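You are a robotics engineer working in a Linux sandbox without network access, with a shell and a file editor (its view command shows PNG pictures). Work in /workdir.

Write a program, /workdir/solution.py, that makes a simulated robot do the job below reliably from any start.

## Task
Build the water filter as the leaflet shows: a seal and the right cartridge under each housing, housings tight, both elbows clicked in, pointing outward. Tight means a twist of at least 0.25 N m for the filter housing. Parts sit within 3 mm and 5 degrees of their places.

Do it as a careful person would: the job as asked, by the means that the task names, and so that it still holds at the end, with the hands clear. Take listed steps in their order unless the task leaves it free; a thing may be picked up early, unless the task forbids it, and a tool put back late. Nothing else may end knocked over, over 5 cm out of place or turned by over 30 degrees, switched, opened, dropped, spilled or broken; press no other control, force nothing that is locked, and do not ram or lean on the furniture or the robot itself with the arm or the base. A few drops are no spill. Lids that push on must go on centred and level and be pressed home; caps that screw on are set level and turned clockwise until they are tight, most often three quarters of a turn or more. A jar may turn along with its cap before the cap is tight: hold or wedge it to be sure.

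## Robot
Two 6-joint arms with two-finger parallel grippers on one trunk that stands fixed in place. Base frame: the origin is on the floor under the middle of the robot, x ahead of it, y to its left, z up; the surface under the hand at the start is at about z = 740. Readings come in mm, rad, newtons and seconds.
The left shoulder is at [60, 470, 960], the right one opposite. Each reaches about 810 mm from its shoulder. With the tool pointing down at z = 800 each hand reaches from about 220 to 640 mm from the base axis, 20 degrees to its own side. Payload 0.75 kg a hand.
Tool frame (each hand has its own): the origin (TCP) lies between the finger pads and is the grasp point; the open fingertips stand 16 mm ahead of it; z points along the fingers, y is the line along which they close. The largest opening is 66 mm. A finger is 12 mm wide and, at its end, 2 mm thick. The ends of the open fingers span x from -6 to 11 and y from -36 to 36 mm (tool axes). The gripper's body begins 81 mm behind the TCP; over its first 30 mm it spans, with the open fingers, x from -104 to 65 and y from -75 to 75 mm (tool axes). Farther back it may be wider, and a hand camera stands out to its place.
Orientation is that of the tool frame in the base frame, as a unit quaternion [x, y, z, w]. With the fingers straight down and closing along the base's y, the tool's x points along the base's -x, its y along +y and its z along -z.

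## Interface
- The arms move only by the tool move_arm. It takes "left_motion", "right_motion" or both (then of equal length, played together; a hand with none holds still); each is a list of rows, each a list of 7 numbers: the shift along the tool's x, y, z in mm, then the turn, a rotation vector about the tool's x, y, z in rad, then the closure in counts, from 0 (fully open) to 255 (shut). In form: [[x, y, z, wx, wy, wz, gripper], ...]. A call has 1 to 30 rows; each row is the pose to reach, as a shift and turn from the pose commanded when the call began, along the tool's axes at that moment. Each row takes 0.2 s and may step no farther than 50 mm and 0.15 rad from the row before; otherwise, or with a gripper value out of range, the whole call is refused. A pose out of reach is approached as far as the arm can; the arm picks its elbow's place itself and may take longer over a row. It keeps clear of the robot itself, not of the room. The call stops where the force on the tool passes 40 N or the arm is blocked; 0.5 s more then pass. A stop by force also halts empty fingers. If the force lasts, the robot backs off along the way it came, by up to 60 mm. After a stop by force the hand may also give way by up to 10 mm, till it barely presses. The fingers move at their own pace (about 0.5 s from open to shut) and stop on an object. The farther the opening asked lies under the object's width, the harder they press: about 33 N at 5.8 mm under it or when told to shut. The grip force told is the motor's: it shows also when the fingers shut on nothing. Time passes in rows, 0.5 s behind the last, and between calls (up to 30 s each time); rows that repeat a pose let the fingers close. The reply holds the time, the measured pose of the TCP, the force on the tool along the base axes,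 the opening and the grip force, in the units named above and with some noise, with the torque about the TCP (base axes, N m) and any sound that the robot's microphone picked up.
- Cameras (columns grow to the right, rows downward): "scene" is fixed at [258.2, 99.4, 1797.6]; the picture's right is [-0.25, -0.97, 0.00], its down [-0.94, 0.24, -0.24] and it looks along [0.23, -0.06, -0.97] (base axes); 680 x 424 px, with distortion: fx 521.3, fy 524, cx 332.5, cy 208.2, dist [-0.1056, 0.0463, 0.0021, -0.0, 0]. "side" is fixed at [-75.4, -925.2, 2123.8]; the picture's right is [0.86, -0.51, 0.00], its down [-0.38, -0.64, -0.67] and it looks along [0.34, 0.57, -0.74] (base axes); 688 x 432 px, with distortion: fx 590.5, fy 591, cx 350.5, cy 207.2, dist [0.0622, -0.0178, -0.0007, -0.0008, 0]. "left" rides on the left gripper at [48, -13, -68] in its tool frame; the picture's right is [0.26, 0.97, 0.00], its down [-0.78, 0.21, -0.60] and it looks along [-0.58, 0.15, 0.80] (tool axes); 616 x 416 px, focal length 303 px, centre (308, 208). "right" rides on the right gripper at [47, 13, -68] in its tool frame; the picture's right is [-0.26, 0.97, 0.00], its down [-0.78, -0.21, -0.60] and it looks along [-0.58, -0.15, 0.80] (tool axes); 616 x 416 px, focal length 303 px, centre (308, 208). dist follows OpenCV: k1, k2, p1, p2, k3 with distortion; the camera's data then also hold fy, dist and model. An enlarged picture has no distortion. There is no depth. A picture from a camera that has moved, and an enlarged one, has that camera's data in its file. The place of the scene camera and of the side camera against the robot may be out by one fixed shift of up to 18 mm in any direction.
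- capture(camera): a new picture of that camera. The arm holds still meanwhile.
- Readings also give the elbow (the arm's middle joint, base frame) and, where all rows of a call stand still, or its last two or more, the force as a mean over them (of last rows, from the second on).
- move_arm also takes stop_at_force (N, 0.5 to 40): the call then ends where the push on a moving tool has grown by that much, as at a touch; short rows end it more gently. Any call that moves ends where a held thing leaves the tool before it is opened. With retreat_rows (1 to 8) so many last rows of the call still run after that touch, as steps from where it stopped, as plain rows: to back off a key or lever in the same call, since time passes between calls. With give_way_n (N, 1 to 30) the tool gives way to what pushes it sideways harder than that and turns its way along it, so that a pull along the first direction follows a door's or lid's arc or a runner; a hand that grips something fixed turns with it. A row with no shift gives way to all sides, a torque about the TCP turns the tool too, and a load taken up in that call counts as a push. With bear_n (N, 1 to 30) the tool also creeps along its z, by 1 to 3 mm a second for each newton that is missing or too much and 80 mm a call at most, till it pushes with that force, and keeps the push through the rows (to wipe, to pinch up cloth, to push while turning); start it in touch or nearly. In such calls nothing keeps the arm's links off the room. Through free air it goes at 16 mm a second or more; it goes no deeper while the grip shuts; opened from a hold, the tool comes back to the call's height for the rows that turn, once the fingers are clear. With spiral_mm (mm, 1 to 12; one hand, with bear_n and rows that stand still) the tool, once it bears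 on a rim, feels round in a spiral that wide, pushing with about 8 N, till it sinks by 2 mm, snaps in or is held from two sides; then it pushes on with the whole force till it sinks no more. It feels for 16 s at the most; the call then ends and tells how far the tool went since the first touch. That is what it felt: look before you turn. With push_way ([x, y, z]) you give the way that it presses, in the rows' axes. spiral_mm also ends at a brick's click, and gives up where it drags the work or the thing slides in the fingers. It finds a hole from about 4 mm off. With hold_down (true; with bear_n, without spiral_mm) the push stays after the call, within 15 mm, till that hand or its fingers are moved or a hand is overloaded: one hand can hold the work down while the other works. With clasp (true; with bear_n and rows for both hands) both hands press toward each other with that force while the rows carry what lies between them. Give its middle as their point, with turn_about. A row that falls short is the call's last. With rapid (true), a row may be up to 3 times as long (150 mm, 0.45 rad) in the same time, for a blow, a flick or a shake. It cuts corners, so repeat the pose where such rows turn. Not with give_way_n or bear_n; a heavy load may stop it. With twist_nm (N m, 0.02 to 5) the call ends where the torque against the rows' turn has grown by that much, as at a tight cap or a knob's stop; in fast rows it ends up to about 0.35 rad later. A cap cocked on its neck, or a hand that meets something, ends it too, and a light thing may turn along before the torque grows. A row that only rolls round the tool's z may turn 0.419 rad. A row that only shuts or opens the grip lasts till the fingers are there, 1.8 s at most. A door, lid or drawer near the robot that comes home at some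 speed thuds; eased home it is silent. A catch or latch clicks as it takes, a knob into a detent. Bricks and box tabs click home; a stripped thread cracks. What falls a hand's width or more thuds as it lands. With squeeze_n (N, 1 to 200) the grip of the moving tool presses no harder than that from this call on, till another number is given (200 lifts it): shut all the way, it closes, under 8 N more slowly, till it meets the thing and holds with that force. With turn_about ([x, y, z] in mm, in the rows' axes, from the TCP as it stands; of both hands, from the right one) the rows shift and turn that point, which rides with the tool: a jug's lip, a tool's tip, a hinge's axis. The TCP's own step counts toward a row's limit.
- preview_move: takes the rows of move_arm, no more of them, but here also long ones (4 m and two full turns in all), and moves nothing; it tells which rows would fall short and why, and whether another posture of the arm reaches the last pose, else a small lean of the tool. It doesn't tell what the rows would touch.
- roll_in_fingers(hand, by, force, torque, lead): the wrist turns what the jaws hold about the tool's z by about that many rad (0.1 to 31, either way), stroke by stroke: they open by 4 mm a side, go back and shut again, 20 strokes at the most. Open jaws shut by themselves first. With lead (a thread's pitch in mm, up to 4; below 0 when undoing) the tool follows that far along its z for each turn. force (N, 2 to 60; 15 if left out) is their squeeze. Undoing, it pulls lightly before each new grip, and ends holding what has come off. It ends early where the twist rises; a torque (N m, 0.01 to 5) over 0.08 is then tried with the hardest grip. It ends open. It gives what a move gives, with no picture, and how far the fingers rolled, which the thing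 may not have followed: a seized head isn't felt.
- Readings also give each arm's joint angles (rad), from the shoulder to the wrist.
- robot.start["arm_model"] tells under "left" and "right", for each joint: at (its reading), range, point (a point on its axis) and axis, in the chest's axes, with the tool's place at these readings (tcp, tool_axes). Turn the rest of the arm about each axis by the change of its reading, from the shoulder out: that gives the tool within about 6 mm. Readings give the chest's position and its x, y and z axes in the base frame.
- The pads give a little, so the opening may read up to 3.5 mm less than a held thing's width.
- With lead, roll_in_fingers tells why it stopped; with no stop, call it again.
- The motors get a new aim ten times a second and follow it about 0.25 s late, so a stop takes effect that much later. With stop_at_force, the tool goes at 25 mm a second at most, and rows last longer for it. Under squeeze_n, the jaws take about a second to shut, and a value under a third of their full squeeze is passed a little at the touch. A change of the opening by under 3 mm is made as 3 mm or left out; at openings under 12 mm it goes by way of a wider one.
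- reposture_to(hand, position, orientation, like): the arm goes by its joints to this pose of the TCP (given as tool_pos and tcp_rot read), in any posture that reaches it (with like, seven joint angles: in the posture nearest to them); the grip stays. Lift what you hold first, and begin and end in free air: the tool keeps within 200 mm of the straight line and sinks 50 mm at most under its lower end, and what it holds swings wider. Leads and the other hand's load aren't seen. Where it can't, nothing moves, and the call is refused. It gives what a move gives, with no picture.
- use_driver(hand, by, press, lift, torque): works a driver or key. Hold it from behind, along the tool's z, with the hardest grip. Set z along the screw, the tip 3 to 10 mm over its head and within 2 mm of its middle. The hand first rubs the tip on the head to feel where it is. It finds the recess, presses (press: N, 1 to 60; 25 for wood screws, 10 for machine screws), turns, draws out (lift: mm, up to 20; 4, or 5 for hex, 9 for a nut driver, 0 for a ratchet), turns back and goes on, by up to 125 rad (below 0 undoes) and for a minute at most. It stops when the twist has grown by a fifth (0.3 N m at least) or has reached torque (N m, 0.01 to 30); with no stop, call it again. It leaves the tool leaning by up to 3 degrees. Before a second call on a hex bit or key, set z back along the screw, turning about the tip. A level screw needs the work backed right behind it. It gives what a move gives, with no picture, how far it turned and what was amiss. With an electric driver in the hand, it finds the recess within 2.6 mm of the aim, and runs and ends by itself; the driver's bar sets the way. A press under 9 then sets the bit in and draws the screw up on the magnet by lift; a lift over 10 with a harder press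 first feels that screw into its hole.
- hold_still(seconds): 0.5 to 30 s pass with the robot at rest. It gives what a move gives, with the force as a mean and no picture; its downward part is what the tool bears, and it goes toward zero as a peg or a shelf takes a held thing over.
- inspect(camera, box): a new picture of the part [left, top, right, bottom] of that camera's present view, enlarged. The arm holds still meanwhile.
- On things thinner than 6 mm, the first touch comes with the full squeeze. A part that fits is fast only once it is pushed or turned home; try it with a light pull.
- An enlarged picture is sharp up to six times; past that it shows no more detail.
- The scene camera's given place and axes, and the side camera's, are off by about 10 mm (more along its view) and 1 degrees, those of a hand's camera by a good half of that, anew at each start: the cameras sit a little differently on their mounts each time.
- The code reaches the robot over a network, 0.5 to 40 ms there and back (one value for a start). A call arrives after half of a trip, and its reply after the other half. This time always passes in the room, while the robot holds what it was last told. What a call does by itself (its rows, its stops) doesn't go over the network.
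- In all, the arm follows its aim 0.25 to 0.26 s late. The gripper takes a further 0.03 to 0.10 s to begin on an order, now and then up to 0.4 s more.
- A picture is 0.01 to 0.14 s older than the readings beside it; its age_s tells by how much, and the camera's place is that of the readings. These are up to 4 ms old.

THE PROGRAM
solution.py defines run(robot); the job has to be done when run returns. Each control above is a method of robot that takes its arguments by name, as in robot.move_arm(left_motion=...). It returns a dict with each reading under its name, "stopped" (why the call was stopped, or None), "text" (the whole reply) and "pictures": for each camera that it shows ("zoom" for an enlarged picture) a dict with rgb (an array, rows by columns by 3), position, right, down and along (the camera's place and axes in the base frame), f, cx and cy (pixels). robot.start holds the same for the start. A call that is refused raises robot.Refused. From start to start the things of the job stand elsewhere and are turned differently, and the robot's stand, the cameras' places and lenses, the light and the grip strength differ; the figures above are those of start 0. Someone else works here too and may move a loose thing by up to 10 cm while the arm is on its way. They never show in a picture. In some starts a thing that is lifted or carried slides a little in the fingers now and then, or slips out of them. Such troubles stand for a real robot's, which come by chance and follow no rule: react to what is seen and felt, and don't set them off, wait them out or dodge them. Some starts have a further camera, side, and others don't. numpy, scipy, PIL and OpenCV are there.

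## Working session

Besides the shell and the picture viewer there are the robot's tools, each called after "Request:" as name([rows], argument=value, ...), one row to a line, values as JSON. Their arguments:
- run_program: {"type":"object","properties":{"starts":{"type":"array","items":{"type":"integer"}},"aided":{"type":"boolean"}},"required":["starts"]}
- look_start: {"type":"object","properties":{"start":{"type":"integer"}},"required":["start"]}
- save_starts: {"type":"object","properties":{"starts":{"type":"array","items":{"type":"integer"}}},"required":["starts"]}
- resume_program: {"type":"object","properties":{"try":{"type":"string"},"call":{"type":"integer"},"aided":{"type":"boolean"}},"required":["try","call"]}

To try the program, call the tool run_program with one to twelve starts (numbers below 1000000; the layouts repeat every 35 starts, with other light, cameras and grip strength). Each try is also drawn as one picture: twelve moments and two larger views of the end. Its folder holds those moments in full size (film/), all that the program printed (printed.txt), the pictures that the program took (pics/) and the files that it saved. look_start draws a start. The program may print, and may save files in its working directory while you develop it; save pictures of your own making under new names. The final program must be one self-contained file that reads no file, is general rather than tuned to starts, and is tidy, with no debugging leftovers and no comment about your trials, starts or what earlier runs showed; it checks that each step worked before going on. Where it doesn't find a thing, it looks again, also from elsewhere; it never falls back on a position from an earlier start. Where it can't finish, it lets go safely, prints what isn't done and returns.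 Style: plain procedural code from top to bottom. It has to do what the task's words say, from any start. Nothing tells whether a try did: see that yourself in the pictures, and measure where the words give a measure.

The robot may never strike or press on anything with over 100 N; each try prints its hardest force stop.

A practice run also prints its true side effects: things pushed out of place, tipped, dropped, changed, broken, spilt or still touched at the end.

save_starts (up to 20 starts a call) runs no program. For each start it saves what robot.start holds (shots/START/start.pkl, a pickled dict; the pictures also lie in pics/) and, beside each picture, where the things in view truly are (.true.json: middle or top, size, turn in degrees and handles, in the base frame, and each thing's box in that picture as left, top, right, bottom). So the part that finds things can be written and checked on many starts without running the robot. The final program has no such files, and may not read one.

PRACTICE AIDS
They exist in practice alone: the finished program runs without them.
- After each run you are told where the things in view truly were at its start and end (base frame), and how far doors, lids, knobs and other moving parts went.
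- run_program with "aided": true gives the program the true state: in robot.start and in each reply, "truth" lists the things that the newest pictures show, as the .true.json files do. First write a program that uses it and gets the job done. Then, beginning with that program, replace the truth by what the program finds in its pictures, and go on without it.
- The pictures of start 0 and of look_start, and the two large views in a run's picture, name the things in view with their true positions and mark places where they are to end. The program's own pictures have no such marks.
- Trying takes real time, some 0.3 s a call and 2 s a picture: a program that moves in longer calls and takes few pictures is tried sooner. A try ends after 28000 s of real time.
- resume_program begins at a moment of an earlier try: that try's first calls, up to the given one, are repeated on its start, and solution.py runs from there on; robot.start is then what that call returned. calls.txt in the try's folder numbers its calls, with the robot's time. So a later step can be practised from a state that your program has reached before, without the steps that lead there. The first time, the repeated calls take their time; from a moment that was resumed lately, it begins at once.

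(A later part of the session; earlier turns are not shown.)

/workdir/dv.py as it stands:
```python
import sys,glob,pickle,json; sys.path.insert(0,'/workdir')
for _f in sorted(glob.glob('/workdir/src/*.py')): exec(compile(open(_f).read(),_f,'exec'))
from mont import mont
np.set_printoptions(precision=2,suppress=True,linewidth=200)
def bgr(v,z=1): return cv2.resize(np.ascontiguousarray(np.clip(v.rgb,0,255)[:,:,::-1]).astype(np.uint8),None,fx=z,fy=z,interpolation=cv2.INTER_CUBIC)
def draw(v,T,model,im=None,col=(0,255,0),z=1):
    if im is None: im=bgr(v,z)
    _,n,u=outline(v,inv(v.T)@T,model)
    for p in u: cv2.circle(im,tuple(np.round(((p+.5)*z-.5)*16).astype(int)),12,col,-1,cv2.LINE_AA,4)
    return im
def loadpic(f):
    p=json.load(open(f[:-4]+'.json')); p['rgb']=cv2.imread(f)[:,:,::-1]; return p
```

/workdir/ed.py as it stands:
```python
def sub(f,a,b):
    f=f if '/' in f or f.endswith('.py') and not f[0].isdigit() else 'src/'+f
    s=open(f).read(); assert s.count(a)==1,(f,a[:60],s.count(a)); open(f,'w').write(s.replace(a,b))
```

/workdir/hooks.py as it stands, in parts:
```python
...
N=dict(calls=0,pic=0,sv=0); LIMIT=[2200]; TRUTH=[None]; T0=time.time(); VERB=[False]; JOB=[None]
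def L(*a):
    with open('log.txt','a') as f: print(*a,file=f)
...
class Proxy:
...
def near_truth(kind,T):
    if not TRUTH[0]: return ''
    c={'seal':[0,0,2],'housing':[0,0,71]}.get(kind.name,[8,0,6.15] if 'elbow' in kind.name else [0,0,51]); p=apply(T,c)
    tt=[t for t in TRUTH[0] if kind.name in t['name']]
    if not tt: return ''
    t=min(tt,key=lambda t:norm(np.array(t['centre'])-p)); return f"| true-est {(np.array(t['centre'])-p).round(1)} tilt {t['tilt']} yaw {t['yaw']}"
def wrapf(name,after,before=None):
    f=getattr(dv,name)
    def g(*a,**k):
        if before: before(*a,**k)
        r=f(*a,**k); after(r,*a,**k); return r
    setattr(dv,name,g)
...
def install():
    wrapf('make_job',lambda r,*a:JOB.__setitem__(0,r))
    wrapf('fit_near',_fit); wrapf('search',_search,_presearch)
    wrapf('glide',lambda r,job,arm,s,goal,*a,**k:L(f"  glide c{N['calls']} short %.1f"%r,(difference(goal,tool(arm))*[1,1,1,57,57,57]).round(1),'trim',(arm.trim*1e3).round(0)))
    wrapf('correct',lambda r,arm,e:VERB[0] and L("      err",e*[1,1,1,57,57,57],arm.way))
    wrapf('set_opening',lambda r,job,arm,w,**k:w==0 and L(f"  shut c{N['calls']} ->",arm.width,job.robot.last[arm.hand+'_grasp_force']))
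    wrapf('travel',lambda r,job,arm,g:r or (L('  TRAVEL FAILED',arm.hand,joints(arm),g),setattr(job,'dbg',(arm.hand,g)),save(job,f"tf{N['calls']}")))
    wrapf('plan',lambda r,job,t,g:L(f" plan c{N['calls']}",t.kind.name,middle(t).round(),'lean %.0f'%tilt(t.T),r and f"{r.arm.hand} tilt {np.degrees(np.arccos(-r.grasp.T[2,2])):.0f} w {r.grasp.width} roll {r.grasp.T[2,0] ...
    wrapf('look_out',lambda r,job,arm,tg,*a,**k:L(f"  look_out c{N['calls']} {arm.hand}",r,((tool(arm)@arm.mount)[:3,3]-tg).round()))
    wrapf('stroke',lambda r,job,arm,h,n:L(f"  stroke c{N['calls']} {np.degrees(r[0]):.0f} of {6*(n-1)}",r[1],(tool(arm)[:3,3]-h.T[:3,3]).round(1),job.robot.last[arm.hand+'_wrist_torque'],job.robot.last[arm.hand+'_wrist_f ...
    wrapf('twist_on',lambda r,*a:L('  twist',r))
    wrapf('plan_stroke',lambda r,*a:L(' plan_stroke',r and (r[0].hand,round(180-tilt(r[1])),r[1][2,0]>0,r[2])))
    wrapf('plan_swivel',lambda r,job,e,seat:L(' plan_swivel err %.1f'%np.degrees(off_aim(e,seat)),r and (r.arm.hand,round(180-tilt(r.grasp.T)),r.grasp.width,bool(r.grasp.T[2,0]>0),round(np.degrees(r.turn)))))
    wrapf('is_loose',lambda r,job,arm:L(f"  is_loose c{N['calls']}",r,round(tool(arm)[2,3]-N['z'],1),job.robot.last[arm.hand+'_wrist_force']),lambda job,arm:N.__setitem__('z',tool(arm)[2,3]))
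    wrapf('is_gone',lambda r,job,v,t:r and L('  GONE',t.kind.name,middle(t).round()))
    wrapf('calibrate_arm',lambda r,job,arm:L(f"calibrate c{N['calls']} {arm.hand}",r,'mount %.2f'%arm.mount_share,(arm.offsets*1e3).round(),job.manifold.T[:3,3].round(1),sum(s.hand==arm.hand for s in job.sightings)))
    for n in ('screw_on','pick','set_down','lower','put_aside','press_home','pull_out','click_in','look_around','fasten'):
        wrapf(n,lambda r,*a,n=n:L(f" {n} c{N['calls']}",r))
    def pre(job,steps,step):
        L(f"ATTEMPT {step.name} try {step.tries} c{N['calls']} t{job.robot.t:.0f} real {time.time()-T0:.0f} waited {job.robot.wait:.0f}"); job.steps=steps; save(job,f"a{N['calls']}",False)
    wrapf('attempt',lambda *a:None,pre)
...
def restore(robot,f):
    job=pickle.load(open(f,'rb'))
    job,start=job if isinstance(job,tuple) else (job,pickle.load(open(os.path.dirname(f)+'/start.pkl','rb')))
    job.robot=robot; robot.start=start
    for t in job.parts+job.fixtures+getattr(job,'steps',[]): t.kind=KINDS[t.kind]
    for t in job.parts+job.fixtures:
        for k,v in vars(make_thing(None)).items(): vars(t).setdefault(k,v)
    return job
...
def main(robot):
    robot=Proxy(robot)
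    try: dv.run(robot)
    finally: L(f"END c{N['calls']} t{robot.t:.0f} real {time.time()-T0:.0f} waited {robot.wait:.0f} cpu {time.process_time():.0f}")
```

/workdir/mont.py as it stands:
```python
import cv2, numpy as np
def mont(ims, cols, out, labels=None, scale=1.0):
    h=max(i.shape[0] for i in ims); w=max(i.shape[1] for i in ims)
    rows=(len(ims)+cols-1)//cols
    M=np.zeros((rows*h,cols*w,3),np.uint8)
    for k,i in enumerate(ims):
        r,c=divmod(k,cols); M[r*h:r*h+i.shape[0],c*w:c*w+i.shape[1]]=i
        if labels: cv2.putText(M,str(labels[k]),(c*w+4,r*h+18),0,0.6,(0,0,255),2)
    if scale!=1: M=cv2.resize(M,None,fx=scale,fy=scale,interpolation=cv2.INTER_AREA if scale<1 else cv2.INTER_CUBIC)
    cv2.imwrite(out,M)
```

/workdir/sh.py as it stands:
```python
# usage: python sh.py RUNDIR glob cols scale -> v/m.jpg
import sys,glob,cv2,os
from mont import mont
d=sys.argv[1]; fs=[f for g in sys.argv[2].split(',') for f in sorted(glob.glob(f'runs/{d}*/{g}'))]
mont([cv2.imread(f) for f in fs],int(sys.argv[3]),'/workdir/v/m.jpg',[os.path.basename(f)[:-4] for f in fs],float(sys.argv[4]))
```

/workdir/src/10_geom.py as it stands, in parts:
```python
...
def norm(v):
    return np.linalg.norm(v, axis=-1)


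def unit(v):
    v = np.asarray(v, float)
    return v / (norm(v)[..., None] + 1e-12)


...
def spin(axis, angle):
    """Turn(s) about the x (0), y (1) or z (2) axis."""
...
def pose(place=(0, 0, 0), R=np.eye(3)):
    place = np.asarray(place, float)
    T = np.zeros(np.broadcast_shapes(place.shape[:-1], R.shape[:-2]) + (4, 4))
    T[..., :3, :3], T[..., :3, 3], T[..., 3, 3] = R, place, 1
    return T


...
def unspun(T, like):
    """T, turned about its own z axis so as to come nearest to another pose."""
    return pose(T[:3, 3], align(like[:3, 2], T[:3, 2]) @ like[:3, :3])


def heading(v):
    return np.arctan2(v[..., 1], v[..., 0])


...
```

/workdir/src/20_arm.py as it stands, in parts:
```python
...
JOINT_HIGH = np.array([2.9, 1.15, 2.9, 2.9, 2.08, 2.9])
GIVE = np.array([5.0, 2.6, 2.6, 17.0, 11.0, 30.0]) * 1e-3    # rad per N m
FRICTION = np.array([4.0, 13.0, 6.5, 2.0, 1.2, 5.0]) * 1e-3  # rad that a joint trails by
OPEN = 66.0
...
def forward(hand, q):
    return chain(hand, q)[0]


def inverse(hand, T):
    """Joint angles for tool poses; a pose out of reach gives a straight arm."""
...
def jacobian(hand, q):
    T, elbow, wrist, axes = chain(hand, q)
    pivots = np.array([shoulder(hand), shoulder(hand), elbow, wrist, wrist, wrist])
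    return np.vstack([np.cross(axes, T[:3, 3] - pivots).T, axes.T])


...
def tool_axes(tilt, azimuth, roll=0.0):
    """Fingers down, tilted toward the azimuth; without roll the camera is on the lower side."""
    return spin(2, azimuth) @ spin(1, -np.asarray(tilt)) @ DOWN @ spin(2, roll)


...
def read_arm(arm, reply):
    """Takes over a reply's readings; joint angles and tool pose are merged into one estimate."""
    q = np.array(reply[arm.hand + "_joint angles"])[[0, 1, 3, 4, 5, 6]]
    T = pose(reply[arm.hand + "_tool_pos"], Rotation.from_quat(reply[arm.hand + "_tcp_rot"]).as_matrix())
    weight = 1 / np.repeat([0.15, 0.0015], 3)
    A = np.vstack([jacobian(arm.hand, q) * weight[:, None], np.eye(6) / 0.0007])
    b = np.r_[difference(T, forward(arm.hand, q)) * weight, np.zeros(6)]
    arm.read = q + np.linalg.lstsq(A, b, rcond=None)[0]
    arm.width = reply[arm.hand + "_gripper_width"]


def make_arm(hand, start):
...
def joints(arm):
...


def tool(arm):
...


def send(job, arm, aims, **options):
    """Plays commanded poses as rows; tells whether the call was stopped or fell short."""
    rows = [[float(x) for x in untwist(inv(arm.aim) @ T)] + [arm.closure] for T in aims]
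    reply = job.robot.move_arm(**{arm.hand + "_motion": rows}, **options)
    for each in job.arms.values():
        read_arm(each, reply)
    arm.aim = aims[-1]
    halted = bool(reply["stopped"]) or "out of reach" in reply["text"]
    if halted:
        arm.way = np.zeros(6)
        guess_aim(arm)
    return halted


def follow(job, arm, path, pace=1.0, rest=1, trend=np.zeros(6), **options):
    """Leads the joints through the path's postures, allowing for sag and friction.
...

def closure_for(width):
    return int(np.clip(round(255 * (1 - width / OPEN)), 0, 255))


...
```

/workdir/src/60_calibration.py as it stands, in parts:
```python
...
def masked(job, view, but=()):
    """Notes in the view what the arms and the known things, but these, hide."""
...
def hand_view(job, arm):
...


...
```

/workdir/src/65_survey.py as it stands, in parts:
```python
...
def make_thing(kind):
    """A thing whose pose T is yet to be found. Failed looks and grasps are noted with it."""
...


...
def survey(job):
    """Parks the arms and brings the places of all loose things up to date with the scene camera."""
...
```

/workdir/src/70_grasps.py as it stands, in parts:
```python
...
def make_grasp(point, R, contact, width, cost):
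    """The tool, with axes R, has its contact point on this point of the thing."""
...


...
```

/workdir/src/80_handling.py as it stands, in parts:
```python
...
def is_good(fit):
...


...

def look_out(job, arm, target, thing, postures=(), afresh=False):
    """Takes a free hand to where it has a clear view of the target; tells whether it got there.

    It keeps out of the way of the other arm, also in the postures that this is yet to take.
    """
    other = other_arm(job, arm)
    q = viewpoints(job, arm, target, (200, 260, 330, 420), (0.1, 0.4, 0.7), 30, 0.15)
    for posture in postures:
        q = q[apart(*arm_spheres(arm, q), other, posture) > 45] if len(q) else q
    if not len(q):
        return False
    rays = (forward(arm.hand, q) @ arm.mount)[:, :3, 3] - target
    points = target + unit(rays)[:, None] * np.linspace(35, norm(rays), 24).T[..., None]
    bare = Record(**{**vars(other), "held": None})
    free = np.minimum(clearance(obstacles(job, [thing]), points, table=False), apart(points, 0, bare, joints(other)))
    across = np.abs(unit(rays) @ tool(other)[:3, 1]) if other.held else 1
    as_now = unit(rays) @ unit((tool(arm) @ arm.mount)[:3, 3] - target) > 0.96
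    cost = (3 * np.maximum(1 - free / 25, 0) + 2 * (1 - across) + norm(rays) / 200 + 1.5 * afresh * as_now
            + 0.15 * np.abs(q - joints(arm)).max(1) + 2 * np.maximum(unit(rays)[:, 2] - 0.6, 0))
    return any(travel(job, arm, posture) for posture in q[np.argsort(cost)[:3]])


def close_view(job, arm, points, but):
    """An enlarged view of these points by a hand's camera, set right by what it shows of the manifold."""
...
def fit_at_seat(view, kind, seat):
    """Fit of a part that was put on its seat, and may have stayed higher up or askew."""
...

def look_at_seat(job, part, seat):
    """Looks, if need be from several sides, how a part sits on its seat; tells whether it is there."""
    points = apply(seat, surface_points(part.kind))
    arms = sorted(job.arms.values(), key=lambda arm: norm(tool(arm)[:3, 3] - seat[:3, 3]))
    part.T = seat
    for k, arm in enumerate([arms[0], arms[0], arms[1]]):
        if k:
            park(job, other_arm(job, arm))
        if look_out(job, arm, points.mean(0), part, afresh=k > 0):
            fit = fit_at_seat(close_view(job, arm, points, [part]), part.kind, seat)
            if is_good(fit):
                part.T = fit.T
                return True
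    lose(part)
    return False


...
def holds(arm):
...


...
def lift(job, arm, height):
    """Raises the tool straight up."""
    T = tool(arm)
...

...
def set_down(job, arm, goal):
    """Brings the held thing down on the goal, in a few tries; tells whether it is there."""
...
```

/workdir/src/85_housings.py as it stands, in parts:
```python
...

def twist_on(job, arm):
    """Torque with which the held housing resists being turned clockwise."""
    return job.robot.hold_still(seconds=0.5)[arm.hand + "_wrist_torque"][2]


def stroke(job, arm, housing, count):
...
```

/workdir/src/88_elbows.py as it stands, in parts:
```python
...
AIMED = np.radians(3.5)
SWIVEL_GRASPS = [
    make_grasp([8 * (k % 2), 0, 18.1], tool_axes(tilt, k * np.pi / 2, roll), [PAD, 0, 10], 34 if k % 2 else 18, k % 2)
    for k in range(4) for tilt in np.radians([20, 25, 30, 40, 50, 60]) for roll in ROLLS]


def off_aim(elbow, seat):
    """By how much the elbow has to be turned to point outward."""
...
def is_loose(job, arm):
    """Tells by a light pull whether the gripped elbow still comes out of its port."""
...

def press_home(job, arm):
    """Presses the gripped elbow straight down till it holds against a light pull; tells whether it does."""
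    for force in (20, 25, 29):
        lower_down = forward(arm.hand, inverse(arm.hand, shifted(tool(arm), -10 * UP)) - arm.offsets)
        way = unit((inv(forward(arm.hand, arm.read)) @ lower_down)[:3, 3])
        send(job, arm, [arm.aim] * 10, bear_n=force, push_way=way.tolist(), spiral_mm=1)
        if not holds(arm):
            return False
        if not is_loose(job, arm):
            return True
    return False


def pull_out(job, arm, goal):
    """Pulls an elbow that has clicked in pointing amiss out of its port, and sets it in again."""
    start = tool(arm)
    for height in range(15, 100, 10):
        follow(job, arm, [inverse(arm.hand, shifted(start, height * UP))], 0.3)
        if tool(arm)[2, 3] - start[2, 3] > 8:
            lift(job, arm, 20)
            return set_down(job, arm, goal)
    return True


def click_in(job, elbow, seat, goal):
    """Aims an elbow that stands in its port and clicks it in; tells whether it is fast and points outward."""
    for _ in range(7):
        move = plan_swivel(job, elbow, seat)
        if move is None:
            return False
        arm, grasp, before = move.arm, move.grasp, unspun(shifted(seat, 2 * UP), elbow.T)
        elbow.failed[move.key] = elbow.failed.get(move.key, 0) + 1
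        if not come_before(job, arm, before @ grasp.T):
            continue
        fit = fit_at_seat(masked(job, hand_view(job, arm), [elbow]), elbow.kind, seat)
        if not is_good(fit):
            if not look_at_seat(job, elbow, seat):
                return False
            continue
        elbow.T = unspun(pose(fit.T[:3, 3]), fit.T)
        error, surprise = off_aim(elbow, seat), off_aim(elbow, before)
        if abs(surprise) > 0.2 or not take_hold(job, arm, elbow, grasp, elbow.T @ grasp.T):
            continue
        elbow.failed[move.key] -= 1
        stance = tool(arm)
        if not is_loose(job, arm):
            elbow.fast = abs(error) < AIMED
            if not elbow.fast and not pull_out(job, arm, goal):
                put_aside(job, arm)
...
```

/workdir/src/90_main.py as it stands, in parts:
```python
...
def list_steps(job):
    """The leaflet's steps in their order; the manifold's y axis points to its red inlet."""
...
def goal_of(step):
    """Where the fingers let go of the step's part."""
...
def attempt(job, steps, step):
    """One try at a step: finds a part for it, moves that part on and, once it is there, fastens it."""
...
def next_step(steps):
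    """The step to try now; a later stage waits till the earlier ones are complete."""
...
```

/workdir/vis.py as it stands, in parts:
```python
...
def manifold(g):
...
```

```bash
cd /workdir && python sh.py 032 'fit006.jpg,fit007.jpg,fit008.jpg,fit009.jpg' 2 1.0 && grep -n -A3 "c371" runs/032_start0/log.txt | cut -c1-300
```

```text
118:  is_loose c371 True 8.0 [2.6, -0.3, -5.1]
119-   # 375  ['the left tool went since the first touch: [0.0, 0.0, -0.1]']
120-  is_loose c376 False 0.2 [0.8, 0.2, -0.3]
121- press_home c376 True
```

View /workdir/v/m.jpg

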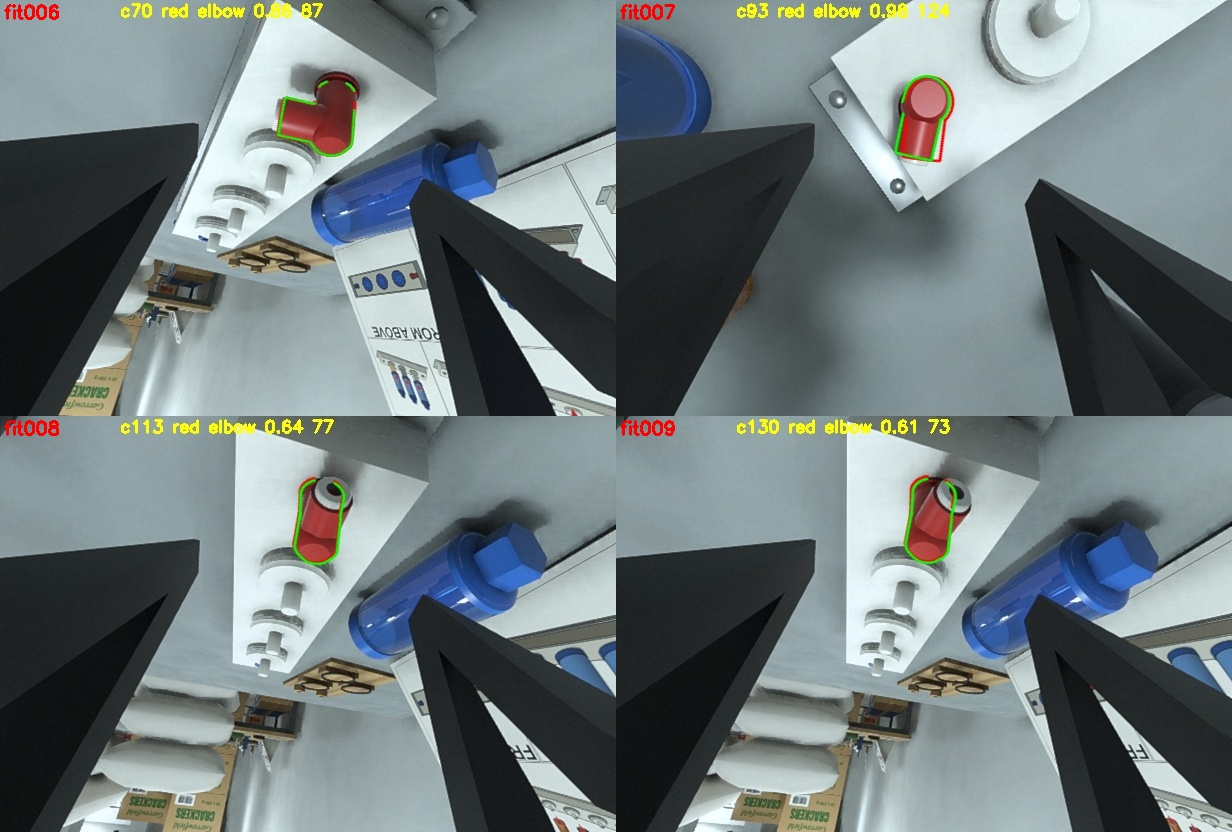

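```bash
cd /workdir && ls runs/030_start0 | head -30; tail -22 runs/030_start0/log.txt | cut -c1-260; tail -12 runs/030_start0/calls.txt | cut -c1-250
```

```text
calls.txt
film
film.png
fit001.jpg
fit001.pkl
fit002.jpg
fit002.pkl
fit003.jpg
fit003.pkl
log.txt
pics
printed.txt
solution.py
state_e2.pkl
   # 1 stopped in row 10 (right hand): it sank and bears again, or is held from two sides; the commanded pose is now the measured one ['the right tool went since the first touch: [-1.1, -2.5, -14.6]']

  close_view zoom 3.9 manifold share 0.67 n 33 [-0.45  1.65 -0.31  0.26  0.12  0.25]
  fit1 c3 blue elbow share 0.56 n 66 moved [-0.76  1.4   0.48] [-1.1 -1.  -0.3] lean 2.0 | est [ 471.44 -151.2   791.41] true-est [ 1.56 -0.8  -0.41] tilt 3 yaw -149.0
spiral t 198.0 kin [   0.65 -149.39    5.04    1.58    2.65 -148.95] seen [   0.1  -148.23    5.54    2.51    0.92 -149.23] F [-2.5, 0.3, 1.6] [0.03, 0.04, -0.02] 33.0
   # 4 None ['heard: snap']

  close_view zoom 3.9 manifold share 0.81 n 34 [-0.18  0.77 -0.18  0.11  0.07  0.13]
  fit2 c6 blue elbow share 0.55 n 64 moved [ 0.48 -1.1   0.3 ] [-3.6 -1.5 -0. ] lean 3.3 | est [ 472.8  -151.72  789.27] true-est [ 0.2  -0.28 -0.27] tilt 1 yaw -149.0
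20 t 202.7 kin [   0.8  -147.12    3.14    2.88    2.54 -148.95] seen [   1.59 -148.97    3.41    3.58   -2.7  -148.89] F [-14.8, -9.8, 20.9] [-0.11, 0.22, 0.11] 33.3
   # 7 stopped in row 5 (right hand): the force on the tool passed its limit at 40 N (the readings are from after the stop); the commanded pose is now the measured one []

  close_view zoom 3.9 manifold share 0.84 n 32 [-0.1   0.48 -0.08  0.06  0.03  0.08]
  fit3 c9 blue elbow share 0.55 n 64 moved [-0.18  0.17  0.22] [-0.8 -0.1  0. ] lean 3.5 | est [ 472.33 -151.51  789.59] true-est [ 0.67 -0.49 -0.59] tilt 1 yaw -149.0
30 t 205.4 kin [   1.27 -148.76    3.51    3.65   -1.97 -148.71] seen [   1.11 -148.76    3.72    3.49   -3.06 -148.63] F [-3.7, -1.2, 0.3] [0.01, 0.21, 0.1] 33.3
== state e2 at call 9
91 182.2 s move_arm
92 183.2 s hold_still
93 183.2 s inspect
94 196.9 s move_arm
95 198.0 s hold_still
96 198.0 s inspect
97 201.7 s move_arm
98 202.7 s hold_still
99 202.7 s inspect
100 204.3 s move_arm
101 205.4 s hold_still
102 205.4 s inspect
```

```bash
cd /workdir && cat sim.py; cat t13.py; cat tab.py; cat ed.py
```

```text
"""offline: jobs built from the truth, to test the planner"""
from dv import *
from tab import truth
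import time
MAN=[(478,2),(483,0),(482,100),(472,-15),(485,-12),(470,0),(486,5),(478,-42),(470,0),(475,102),(490,5),(472,2),(465,48),(474,3),(500,-32),(470,108),(483,6),(483,7),(485,50),(480,72),(472,15),(471,-15),(487,-12),(537,50),(483,52),(468,-97),(472,-42),(472,-10),(522,57),(487,88),(463,107),(476,-11),(528,-47),(470,-16),(531,-6)]
def fake(s,side=1):
    st=pickle.load(open(f'shots/{s}/start.pkl','rb')); job=make_job(Record(start=st))
    for a in job.arms.values(): a.read=parked(a.hand)
    job.manifold.T=pose([*MAN[s],780]); job.fixtures[1].T=pose([MAN[s][0]+190,MAN[s][1]+20,740])
    for t in truth(s):
        n=t['name'].replace('filter ','').replace(' ring','').replace('parts ','')
        for p in job.parts+job.fixtures[2:]:
            if p.kind.name==n and p.T is None:
                c=np.array(t['centre']); y=np.radians(t['yaw'])
                if n=='board': p.T=pose([*c[:2],740],spin(2,y))
                elif t['tilt']==0: p.T=pose([*c[:2],t['foot_top_z'][0]],spin(2,y))
                elif n=='housing': R=spin(2,y)@spin(1,np.pi/2); p.T=pose(c-R@[0,0,71],R)
                else: R=spin(2,y)@spin(0,side*np.pi/2); p.T=pose(c-R@[8,0,6],R)
                break
    return job
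def simulate(job,thing,goal):
    out=''
    for k in range(4):
        t0=time.time(); leg=plan(job,thing,goal)
        if leg is None: return out+'NONE'
        tilt=np.degrees(np.arccos(-leg.grasp.T[2,2])); out+=f"{leg.arm.hand[0]}{tilt:.0f}"+(f"({leg.cost:.0f})" if k==0 else '')
        thing.T=leg.goal.T
        if leg.goal is goal: return out
        out+='>'
if __name__=='__main__':
  for s in map(int,sys.argv[1:]):
    job=fake(s); M=job.manifold.T; t0=time.time(); o=[]
    P=lambda k:[p for p in job.parts if p.kind is k and p.T is not None]
    for t,y in zip(P(SEAL),(85,0,-85)): o.append('S:'+simulate(job,t,make_goal(M@pose([0,y,14.5]),(35,0))))
    for k,y in list(zip(CARTRIDGES,(85,0,-85)))[::-1]: o.append('C:'+simulate(job,P(k)[0],make_goal(M@pose([0,y,12]),(42,24,-3))))
    for t,y in zip(P(HOUSING),(-85,0,85)): o.append('H:'+simulate(job,t,make_goal(M@pose([0,y,11]),(130,112,10,-5))))
    for k,y in zip(ELBOWS,(1,-1)): o.append('E:'+simulate(job,P(k)[0],make_goal(M@pose([0,y*148,3],spin(2,y*np.pi/2)),(45,22,0),aimed=True)))
    print(s,' '.join(o),round(time.time()-t0),flush=True)
from dv import *
import time
from tab import truth
def test(f,s):
    v=pickle.load(open(f,'rb')); v.rgb=v.rgb.astype(np.float32); t0=time.time(); v.channels={}
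    st=pickle.load(open(f'shots/{s%35}/start.pkl','rb'))
    job=make_job(Record(start=st))
    for a in job.arms.values(): a.read=parked(a.hand)
    print([round(a.mount_share,2) for a in job.arms.values()],find_manifold(job,v)); search(job,v,job.fixtures[1:]+job.parts)
    im=draw(v,job.manifold.T,MANIFOLD); v.hidden=None
    print(s,round(time.time()-t0),' '.join(f'{t.kind.name[:4]}{[float(x) for x in t.scores]}' for t in job.fixtures[1:]+job.parts))
    for t in job.fixtures+job.parts:
        if t.T is not None: draw(v,t.T,t.kind.model,im,(0,0,255))
    return im,job
if __name__=='__main__':
  R=[test(f'runs/010_start{s}/tv.pkl',s) for s in(0,25)]
  mont([r[0] for r in R],2,'v/a.png',scale=.8); pickle.dump([(r[1].manifold.T,[t.T for t in r[1].fixtures+r[1].parts]) for r in R],open('j.pkl','wb'))
  job=R[0][1]
  for arm in job.arms.values():
    t0=time.time(); q=viewpoints(job,arm,job.manifold.T[:3,3],(200,260,320),(.15,.5,.85)); print(len(q),time.time()-t0)
    print(len(viewpoints(job,arm,job.manifold.T[:3,3],(340,380),(.3,.5),55)))
    for x in q[::20]: t0=time.time(); w=route(job,arm,x); print(x,len(w),round(time.time()-t0,2))
import json,glob,pickle,numpy as np
def truth(s):
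    T={}
    for f in glob.glob(f'shots/{s}/pics/*.true.json'):
        for t in json.load(open(f))['things']:
            T[(t['name'],tuple(t['centre']))]=t
    return sorted(T.values(),key=lambda t:t['name'])
if __name__=='__main__':
  for s in range(37):
    T=truth(s)
    o=[]
    for t in T:
        if t['name'] in('seal ring','leaflet'): continue
        c=t['centre']
        n={'filter housing':'H','blue elbow':'Eb','red elbow':'Er','parts board':'B','carbon cartridge':'Cc','sediment cartridge':'Cw','softener cartridge':'Co'}.get(t['name'],t['name'])
        o.append(f"{n}({c[0]:.0f},{c[1]:.0f}"+(f",{c[2]:.0f}" if n[0]=='E' or n=='Cc' else '')+(f" y{t['yaw']:.0f}" if t['tilt'] or n=='B' else '')+(f" t{t['tilt']}" if t['tilt'] not in (0,90) else '')+")")
    L=[t for t in T if t['name']=='leaflet']
    print(s,' '.join(o),'L',(L[0]['centre'][:2],L[0]['yaw']) if L else None)
def sub(f,a,b):
    f=f if '/' in f or f.endswith('.py') and not f[0].isdigit() else 'src/'+f
    s=open(f).read(); assert s.count(a)==1,(f,a[:60],s.count(a)); open(f,'w').write(s.replace(a,b))
```

```bash
cd /workdir
cat > e1.py <<'EOF'
from ed import sub
sub('20_arm.py','''FRICTION = np.array''','''YIELD = np.array([5.0, 7.0, 5.0, 17.0, 11.0, 30.0]) * 1e-3   # the same for a load on the tool
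FRICTION = np.array''')
sub('20_arm.py','''# rad per N m
''','''# rad per N m of the arm's own weight
''')
sub('20_arm.py','''    arm.width = reply[arm.hand + "_gripper_width"]
''','''    arm.width = reply[arm.hand + "_gripper_width"]
    arm.wrench = np.r_[reply[arm.hand + "_wrist_force"], reply[arm.hand + "_wrist_torque"]]
''')
sub('20_arm.py','''    arm.aim = aims[-1]
''','''    arm.aim, job.report = aims[-1], reply["text"]
''')
sub('20_arm.py','''def closure_for(''','''def bear(job, arm, force):
    """Shifts the arm's aim so that the room pushes on the tool with this force; tells whether it was halted."""
    lack = np.r_[(force - arm.wrench[:3]) * 1e-3, -arm.wrench[3:]]
    order = inverse(arm.hand, arm.aim)
    orders = order - np.array([[0.3], [0.6], [0.9], [1], [1], [1]]) * YIELD * (jacobian(arm.hand, arm.read).T @ lack)
    return send(job, arm, forward(arm.hand, orders))


def closure_for(''')
s=open('src/88_elbows.py').read()
a=s.index('def press_home'); b=s.index('def click_in')
s=s[:a]+'''def press_home(job, arm):
    """Presses the gripped elbow down, ever harder, till it clicks; tells whether it then stands a light pull."""
    for force in (6, 10, 14, 18, 22, 25, 28, 31, 33):
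        if bear(job, arm, force * UP) or "snap" in job.report or not holds(arm):
            break
    follow(job, arm, [joints(arm)], 0.3)
    return holds(arm) and not is_loose(job, arm)


def pull_out(job, arm, goal):
    """Pulls an elbow that has clicked in pointing amiss out of its port, and sets it in again."""
    start = tool(arm)
    for force in range(6, 34, 3):
        halted = bear(job, arm, -force * UP)
        if halted or tool(arm)[2, 3] - start[2, 3] > 8:
            break
    follow(job, arm, [joints(arm)], 0.3)
    if tool(arm)[2, 3] - start[2, 3] < 8:
        return True
    lift(job, arm, 20)
    return set_down(job, arm, goal)


'''+s[b:]
open('src/88_elbows.py','w').write(s)
sub('88_elbows.py','''SWIVEL_GRASPS = [
    make_grasp([8 * (k % 2), 0, 18.1], tool_axes(tilt, k * np.pi / 2, roll), [PAD, 0, 10], 34 if k % 2 else 18, k % 2)
    for k in range(4) for tilt in np.radians([20, 25, 30, 40, 50, 60]) for roll in ROLLS]
''','''# In these grasps the hand's camera sees the branch from above or from the side, never end on.
SWIVEL_GRASPS = [make_grasp([8 * (k % 2), 0, 18.1], tool_axes(tilt, k * np.pi / 2, roll), [PAD, 0, 10],
                            34 if k % 2 else 18, k % 2 + 2 * (roll == 0))
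                 for k in range(4) for tilt in np.radians([20, 25, 30, 40, 50, 60]) for roll in ROLLS if roll or k % 2]
''')
sub('88_elbows.py','''        fit = fit_at_seat(masked(job, hand_view(job, arm), [elbow]), elbow.kind, seat)
        if not is_good(fit):
            if not look_at_seat(job, elbow, seat):
                return False
            continue
        elbow.T = unspun(pose(fit.T[:3, 3]), fit.T)
''','''        if not sight_on_seat(masked(job, hand_view(job, arm), [elbow]), elbow, seat):
            if not look_at_seat(job, elbow, seat):
                return False
            continue
        elbow.T = unspun(pose(elbow.T[:3, 3]), elbow.T)
''')
sub('88_elbows.py','''            fit = fit_at_seat(masked(job, hand_view(job, arm), [elbow]), elbow.kind, seat)
            elbow.T = fit.T if is_good(fit) else elbow.T
            if abs(off_aim(elbow, seat)) < AIMED:
                return True
''','''            seen = sight_on_seat(masked(job, hand_view(job, arm), [elbow]), elbow, seat)
            if not seen and not look_at_seat(job, elbow, seat):
                return False
            if abs(off_aim(elbow, seat)) < AIMED:
                return True
''')
sub('80_handling.py','''def look_at_seat(job''','''def sight_on_seat(view, part, seat):
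    """Takes the part's pose from a view of its seat; tells whether the view shows it clearly."""
    fit = fit_at_seat(view, part.kind, seat)
    clear = is_good(fit) and (fit.share > 0.74 or part.kind not in ELBOWS)
    if clear:
        part.T = fit.T
    return clear


def look_at_seat(job''')
sub('80_handling.py','''        if look_out(job, arm, points.mean(0), part, afresh=k > 0):
            fit = fit_at_seat(close_view(job, arm, points, [part]), part.kind, seat)
            if is_good(fit):
                part.T = fit.T
                return True
''','''        if (look_out(job, arm, points.mean(0), part, afresh=k > 0, steep=part.kind in ELBOWS)
                and sight_on_seat(close_view(job, arm, points, [part]), part, seat)):
            return True
''')
sub('80_handling.py','''postures=(), afresh=False):''','''postures=(), afresh=False, steep=False):''')
sub('80_handling.py','''    cost = (3 * np.maximum(1 - free / 25, 0) + 2 * (1 - across) + norm(rays) / 200 + 1.5 * afresh * as_now
            + 0.15 * np.abs(q - joints(arm)).max(1) + 2 * np.maximum(unit(rays)[:, 2] - 0.6, 0))
''','''    slope = 10 * (0.93 - unit(rays)[:, 2]) if steep else 2 * (unit(rays)[:, 2] - 0.6)
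    cost = (3 * np.maximum(1 - free / 25, 0) + 2 * (1 - across) + norm(rays) / 200 + 1.5 * afresh * as_now
            + 0.15 * np.abs(q - joints(arm)).max(1) + np.maximum(slope, 0))
''')
sub('85_housings.py','''def twist_on(job, arm):
    """Torque with which the held housing resists being turned clockwise."""
    return job.robot.hold_still(seconds=0.5)[arm.hand + "_wrist_torque"][2]
''','''def twist_on(job, arm):
    """Torque with which the held housing resists being turned clockwise."""
    read_arm(arm, job.robot.hold_still(seconds=0.5))
    return arm.wrench[5]
''')
sub('hooks.py','''    wrapf('is_gone',''','''    wrapf('bear',lambda r,job,arm,f:L(f"  bear c{N['calls']}",f[2],r,arm.wrench,(tool(arm)@arm.hold)[:3,3].round(1),'hd %.1f'%np.degrees(heading((tool(arm)@arm.hold)[:3,0])),arm.width,near_truth(arm.held.kind,tool(arm)@arm.hold)))
    wrapf('is_gone',''')
EOF
python e1.py && cat > solution.py <<'EOF'
import sys; sys.path.insert(0,'/workdir')
import hooks,dv
hooks.install()
from hooks import *
from dv import *
def run(robot):
    LIMIT[0]=480; now=robot.start; robot=Proxy(robot); job=restore(robot,'/workdir/runs/012_start0/state_cal.pkl'); M=job.manifold.T
    for a in job.arms.values(): read_arm(a,now)
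    job.parts+=[make_thing(HOUSING) for y in (-85,0,85)]
    for p,y in zip(job.parts[-3:],(-85,0,85)): p.T=M@pose([0,y,4]); p.fast=True
    steps=list_steps(job)[-2:]
    for k in range(8):
        survey(job); step=next_step(steps)
        if step is None: break
        step.tries+=1; attempt(job,steps,step)
    L('=== pull-out test')
    step=steps[0]; step.seat=step.seat@pose(R=spin(2,0.2)); step.part.fast=False
    click_in(job,step.part,step.seat,goal_of(step))
EOF
```

```text
(no output)
```

Request:
resume_program(try="012_start0", call=37, aided=true)

```text
start 0: the program ran to its end; ended at 578 s after 349 calls; force stops 0; side effects: none; picture: runs/033_start0/film.png
truly, at the start (base frame, mm): seal ring middle [608.0, -218.0, 760.0], turned -101.0 degrees; sediment cartridge middle [345.0, 411.0, 791.0], turned 98.0 degrees; seal ring middle [590.0, -307.0, 760.0], turned -101.0 degrees; carbon cartridge middle [299.0, 122.0, 791.0], turned 134.0 degrees; seal ring middle [661.0, -274.0, 760.0], turned -101.0 degrees; softener cartridge middle [462.0, 309.0, 791.0], turned 166.0 degrees; filter housing middle [585.0, 73.0, 769.0], turned 110.0 degrees; filter housing middle [566.0, 261.0, 811.0], turned -72.0 degrees; filter housing middle [584.0, 397.0, 769.0], turned -106.0 degrees; red elbow middle [475.0, -287.0, 749.0], turned -68.0 degrees; blue elbow middle [454.0, -206.0, 750.0], turned 124.0 degrees; parts board middle [625.0, -300.0, 750.0], turned -101.0 degrees; leaflet middle [754.0, 63.0, 873.0], turned -88.0 degrees
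truly, at the end (base frame, mm): seal ring middle [608.0, -218.0, 760.0], turned -101.0 degrees; sediment cartridge middle [345.0, 411.0, 791.0], turned 98.0 degrees; seal ring middle [590.0, -307.0, 760.0], turned -101.0 degrees; carbon cartridge middle [299.0, 122.0, 791.0], turned 134.0 degrees; seal ring middle [661.0, -274.0, 760.0], turned -101.0 degrees; softener cartridge middle [462.0, 309.0, 791.0], turned 166.0 degrees; filter housing middle [585.0, 73.0, 769.0], turned 110.0 degrees; filter housing middle [566.0, 261.0, 811.0], turned -72.0 degrees; filter housing middle [584.0, 397.0, 769.0], turned -106.0 degrees; red elbow middle [479.0, 156.0, 789.0], turned -80.0 degrees; blue elbow middle [480.0, -156.0, 789.0], turned -91.0 degrees; leaflet middle [754.0, 63.0, 873.0], turned -88.0 degrees
```

```bash
cd /workdir && grep -v "glide\|shut" runs/033_start0/log.txt | cut -c1-190 | sed -n '14,140p'
```

```text
  fit5 c58 look_at_load share 0.99 n 104 moved [-0.1 -0.1 -0. ] [-0.3  0.3  0. ] lean 0.5 hd -165.1 | true-est [ 1.5 -1.6 -0.1] tilt 0 yaw 15.0
 lower c71 True
 set_down c71 True
 plan_swivel err -105.0 ('left', 30, 34, False, -53)
  fit6 c78 fit_at_seat share 0.86 n 86 moved [ 0.2 -0.6 -0.5] [ 0.1  0.  -2.1] lean 0.1 hd -162.1 | true-est [ 0.8  0.  -0.9] tilt 0 yaw 16.0
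  is_loose c87 True 7.5 [0.7, 0.2, -6.8]
 plan_swivel err -44.0 ('left', 25, 18, True, -44)
  fit7 c101 fit_at_seat share 1.00 n 122 moved [ 1.1  0.4 -1.5] [-0.5 -0.1 -2.2] lean 0.5 hd 127.8 | true-est [ 0.3 -1.7  0.2] tilt 0 yaw -52.0
  is_loose c112 True 9.0 [3.4, 0.6, -3.9]
 plan_swivel err -0.1 ('left', 25, 18, True, 0)
  fit8 c123 fit_at_seat share 0.98 n 121 moved [ 0.6 -0.2 -1.5] [-0.7  0.4  1.9] lean 0.8 hd 91.8 | true-est [ 1.  -0.9  0.2] tilt 0 yaw -88.0
  is_loose c132 True 6.5 [-0.6, 1.7, -5.4]
  bear c136 6.0 False [ 4.   -3.2   9.6  -0.03 -0.29  0.1 ] [478.5 149.9 783.4] hd 90.2 16.4 | true-est [ 1.5 -1.9  0.5] tilt 0 yaw -93.0
  bear c137 10.0 False [-1.5   1.2   7.9  -0.11 -0.09 -0.01] [478.7 149.7 783.3] hd 90.2 16.4 | true-est [ 1.3 -1.7  0.5] tilt 0 yaw -93.0
  bear c138 14.0 False [-1.3  -0.8  17.3  -0.05 -0.23  0.12] [478.7 149.7 783.1] hd 90.2 16.4 | true-est [ 1.3 -1.7  0.8] tilt 0 yaw -93.0
  bear c139 18.0 False [ 6.   -2.7  19.1   0.03  0.01 -0.08] [478.8 149.4 783. ] hd 90.2 16.4 | true-est [ 1.1 -1.5  0.9] tilt 0 yaw -93.0
   # 140  ['heard: snap']
  bear c140 22.0 False [-7.6   4.2  19.9  -0.23 -0.15  0.02] [479.1 149.2 782.2] hd 90.0 16.4 | true-est [ 0.8 -1.2  0.7] tilt 0 yaw -93.0
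  is_loose c142 False 0.3 [2.3, -3.4, -14.6]
 press_home c142 True
  fit9 c146 fit_at_seat share 0.97 n 117 moved [ 1.   0.1 -2.4] [-0.5  0.5 -2.4] lean 0.7 hd 87.6 | true-est [ 0.3 -1.2  0.1] tilt 0 yaw -93.0
 click_in c146 True
 fasten c146 True
ATTEMPT blue elbow at the outlet try 1 c151 t310 real 252 waited 239
 plan c151 blue elbow [ 459. -204.  749.] lean 90 right tilt 90 w 43.7 roll False cost 13.5 to [ 301. -252.  750.] final False
  fit10 c153 look_at share 0.94 n 133 moved [ 0.4  0.7 -0.2] [ 6.8  5.5 -0.4] lean 90.6 hd 124.5 | true-est [ 1.3 -2.8  0.9] tilt 90 yaw 124.0
 pick c162 True
 lower c170 True
 set_down c170 True
  fit11 c174 look_at share 0.99 n 139 moved [ 0.5 -0.1 -0.2] [-0.3 -0.7 -0.7] lean 89.9 hd 149.2 | true-est [ 1.8 -0.9  0.5] tilt 90 yaw 150.0
ATTEMPT blue elbow at the outlet try 2 c179 t347 real 293 waited 278
 plan c179 blue elbow [ 304. -240.  749.] lean 90 right tilt 50 w 34 roll False cost 4.6 to [ 478. -147.  788.] final True
  fit12 c181 look_at share 0.99 n 138 moved [ 0.6 -0.2 -0.2] [-0.5 -0.1  0.4] lean 90.4 hd 149.6 | true-est [ 1.1 -0.7  0.5] tilt 90 yaw 150.0
 pick c190 True
  look_out c194 left True [-170.   80.   79.]
  fit13 c195 look_at_load share 0.92 n 94 moved [ 0.1 -0.1 -0.9] [ 1.4  1.  -0.1] lean 2.1 hd -145.0 | true-est [ 1.9 -0.7 -0.1] tilt 1 yaw -145.0
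  fit14 c201 look_at_load share 0.96 n 104 moved [-0.7  0.4  0.5] [-1.  -0.6 -0.1] lean 1.3 hd -145.3 | true-est [ 2.1 -1.8 -0.4] tilt 1 yaw -145.0
 lower c211 True
 set_down c211 True
 plan_swivel err 55.2 ('right', 30, 34, True, 22)
  fit15 c218 fit_at_seat share 0.99 n 106 moved [ 0.3  0.2 -2.3] [ 0.7 -0.3 -2.8] lean 0.8 hd -142.8 | true-est [ 0.5 -1.4  1. ] tilt 0 yaw -142.0
  is_loose c227 True 6.5 [3.5, 1.8, -4.5]
 plan_swivel err 19.4 ('right', 30, 18, True, 19)
  fit16 c237 fit_at_seat share 0.89 n 110 moved [ 0.3  0.3 -3.4] [ 1.2 -0.4  0.9] lean 1.3 hd -109.1 | true-est [ 0.8 -2.1  2.1] tilt 0 yaw -109.0
  is_loose c246 True 6.5 [5.0, 1.9, -5.7]
 plan_swivel err 0.1 ('right', 30, 18, True, 0)
  fit17 c255 fit_at_seat share 0.98 n 122 moved [ 0.3  0.5 -3.5] [1.7 0.1 0.9] lean 1.7 hd -89.1 | true-est [ 1.2 -1.8  2.2] tilt 0 yaw -89.0
  is_loose c264 True 6.5 [0.9, -0.4, -5.8]
  bear c268 6.0 False [-5.2  -2.6   4.5  -0.04  0.3   0.17] [ 480.  -145.3  784.2] hd -90.4 16.4 | true-est [ 1.  -1.7  2.7] tilt 1 yaw -90.0
  bear c269 10.0 False [-3.7  -2.6  14.2   0.28 -0.01 -0.05] [ 479.6 -146.1  781.5] hd -90.7 16.4 | true-est [ 0.5 -2.   2.4] tilt 1 yaw -91.0
  bear c270 14.0 False [-2.1  -1.   14.8   0.2  -0.24  0.01] [ 478.7 -146.3  781.4] hd -90.6 16.4 | true-est [ 1.3 -1.7  2.5] tilt 1 yaw -90.0
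   # 271  ['heard: snap']
  bear c271 18.0 False [-1.5   0.7  17.7   0.38 -0.26 -0.13] [ 479.1 -146.   780.5] hd -90.7 16.4 | true-est [ 0.9 -2.   2.3] tilt 0 yaw -91.0
  is_loose c273 False 0.1 [6.0, 4.9, -14.7]
 press_home c273 True
  fit18 c277 fit_at_seat share 0.97 n 117 moved [ 0.4  0.3 -3.5] [ 2.1 -0.1 -1.1] lean 2.1 hd -91.1 | true-est [ 1.3 -1.7  1.3] tilt 0 yaw -91.0
 click_in c277 True
 fasten c277 True
=== pull-out test
 plan_swivel err 13.8 ('left', 25, 18, True, 14)
  fit19 c284 fit_at_seat share 0.98 n 124 moved [ 1.   0.1 -2.7] [-0.7  0.2 -3.8] lean 0.8 hd 87.7 | true-est [ 0.3 -1.2  0.4] tilt 0 yaw -93.0
  is_loose c293 False 0.4 [8.3, -4.9, -15.2]
  bear c294 -6.0 False [-3.7   3.7  -3.   -0.08  0.11 -0.19] [479.3 149.2 782.7] hd 87.8 16.4 | true-est [ 0.4 -1.1  0. ] tilt 0 yaw -93.0
  bear c295 -9.0 False [  1.3   -0.9  -11.4   -0.15  -0.09   0.02] [479.2 149.4 782.8] hd 87.8 16.4 | true-est [ 0.5 -1.3 -0. ] tilt 0 yaw -93.0
  bear c296 -12.0 False [  0.6   -1.1  -12.4    0.06   0.23   0.01] [479.2 149.3 782.8] hd 87.8 16.4 | true-est [ 0.5 -1.3 -0.1] tilt 0 yaw -93.0
  bear c297 -15.0 False [  3.4   -1.6  -16.9    0.12   0.14  -0.09] [479.2 149.3 782.8] hd 87.7 16.4 | true-est [ 0.5 -1.2 -0.1] tilt 0 yaw -93.0
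   # 298  ['heard: pop']
  bear c298 -18.0 False [-5.9   2.9  -7.4   0.15  0.09  0.06] [480.4 146.1 791.5] hd 88.0 16.6 | true-est [ 0.4 -0.2  1.4] tilt 5 yaw -90.0
  look_out c303 right True [-167.  -81.   76.]
  fit20 c304 look_at_load share 0.93 n 104 moved [-0.1  0.7  0.7] [5.3 1.7 0.3] lean 5.9 hd 106.5 | true-est [-0.2 -1.8  0.2] tilt 6 yaw -71.0
  fit21 c310 look_at_load share 0.93 n 102 moved [ 0.1 -0.1 -0. ] [-0.2  0.1  0.3] lean 0.3 hd 106.6 | true-est [ 0.1 -1.   0.3] tilt 1 yaw -71.0
 lower c319 True
 set_down c319 True
 pull_out c319 True
 plan_swivel err -5.4 ('left', 25, 18, True, -5)
  fit22 c326 fit_at_seat share 0.96 n 117 moved [-0.  -0.1 -1.4] [-0.7  0.1  5.5] lean 0.8 hd 106.9 | true-est [ 0.4 -1.7  0.1] tilt 0 yaw -73.0
  is_loose c335 True 5.0 [1.3, 0.3, -6.1]
  bear c339 6.0 False [ 4.1  -2.5   6.6  -0.03  0.04 -0.04] [478.3 150.2 783.2] hd 101.5 16.4 | true-est [ 1.2 -2.   0.6] tilt 1 yaw -80.0
  bear c340 10.0 False [-3.9   1.8  11.5  -0.04 -0.17  0.13] [478.7 150.  783. ] hd 101.4 16.4 | true-est [ 0.9 -1.8  0.8] tilt 1 yaw -80.0
  bear c341 14.0 False [ 5.4  -2.   17.1  -0.06  0.01 -0.04] [478.6 150.  782.7] hd 101.6 16.4 | true-est [ 0.9 -1.9  1.1] tilt 1 yaw -80.0
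  bear c342 18.0 False [-2.9   1.3  15.4  -0.11  0.02 -0.06] [478.8 150.  782.7] hd 101.6 16.4 | true-est [ 0.8 -1.8  1.2] tilt 1 yaw -80.0
   # 343  ['heard: snap']
  bear c343 22.0 False [ 2.4  -1.2  26.    0.03 -0.14 -0.01] [479.2 149.9 781.6] hd 101.7 16.4 | true-est [ 1.4 -1.7  1.2] tilt 0 yaw -80.0
  is_loose c345 False 0.4 [4.2, -4.8, -17.5]
 press_home c345 True
  fit23 c349 fit_at_seat share 0.97 n 117 moved [ 0.8 -0.1 -2.3] [-0.5  0.4 -0.9] lean 0.6 hd 100.5 | true-est [ 1.2 -0.8 -0. ] tilt 0 yaw -80.0
 click_in c349 True
```

```bash
cd /workdir
python - <<'EOF'
from ed import sub
sub('20_arm.py','''np.array([[0.3], [0.6], [0.9], [1], [1], [1]]) * YIELD * (jacobian(arm.hand, arm.read).T @ lack)''','''np.outer([0.25, 0.5, 0.75, 0.75, 0.75], YIELD * (jacobian(arm.hand, arm.read).T @ lack))''')
sub('88_elbows.py','(6, 10, 14, 18, 22, 25, 28, 31, 33)','(7, 12, 16, 20, 24, 27, 30, 32, 34)')
EOF
cat > full.py <<'EOF'
import sys; sys.path.insert(0,'/workdir')
import hooks
hooks.install()
def run(robot): hooks.main(robot)
EOF
cp full.py solution.py
```

```text
(no output)
```

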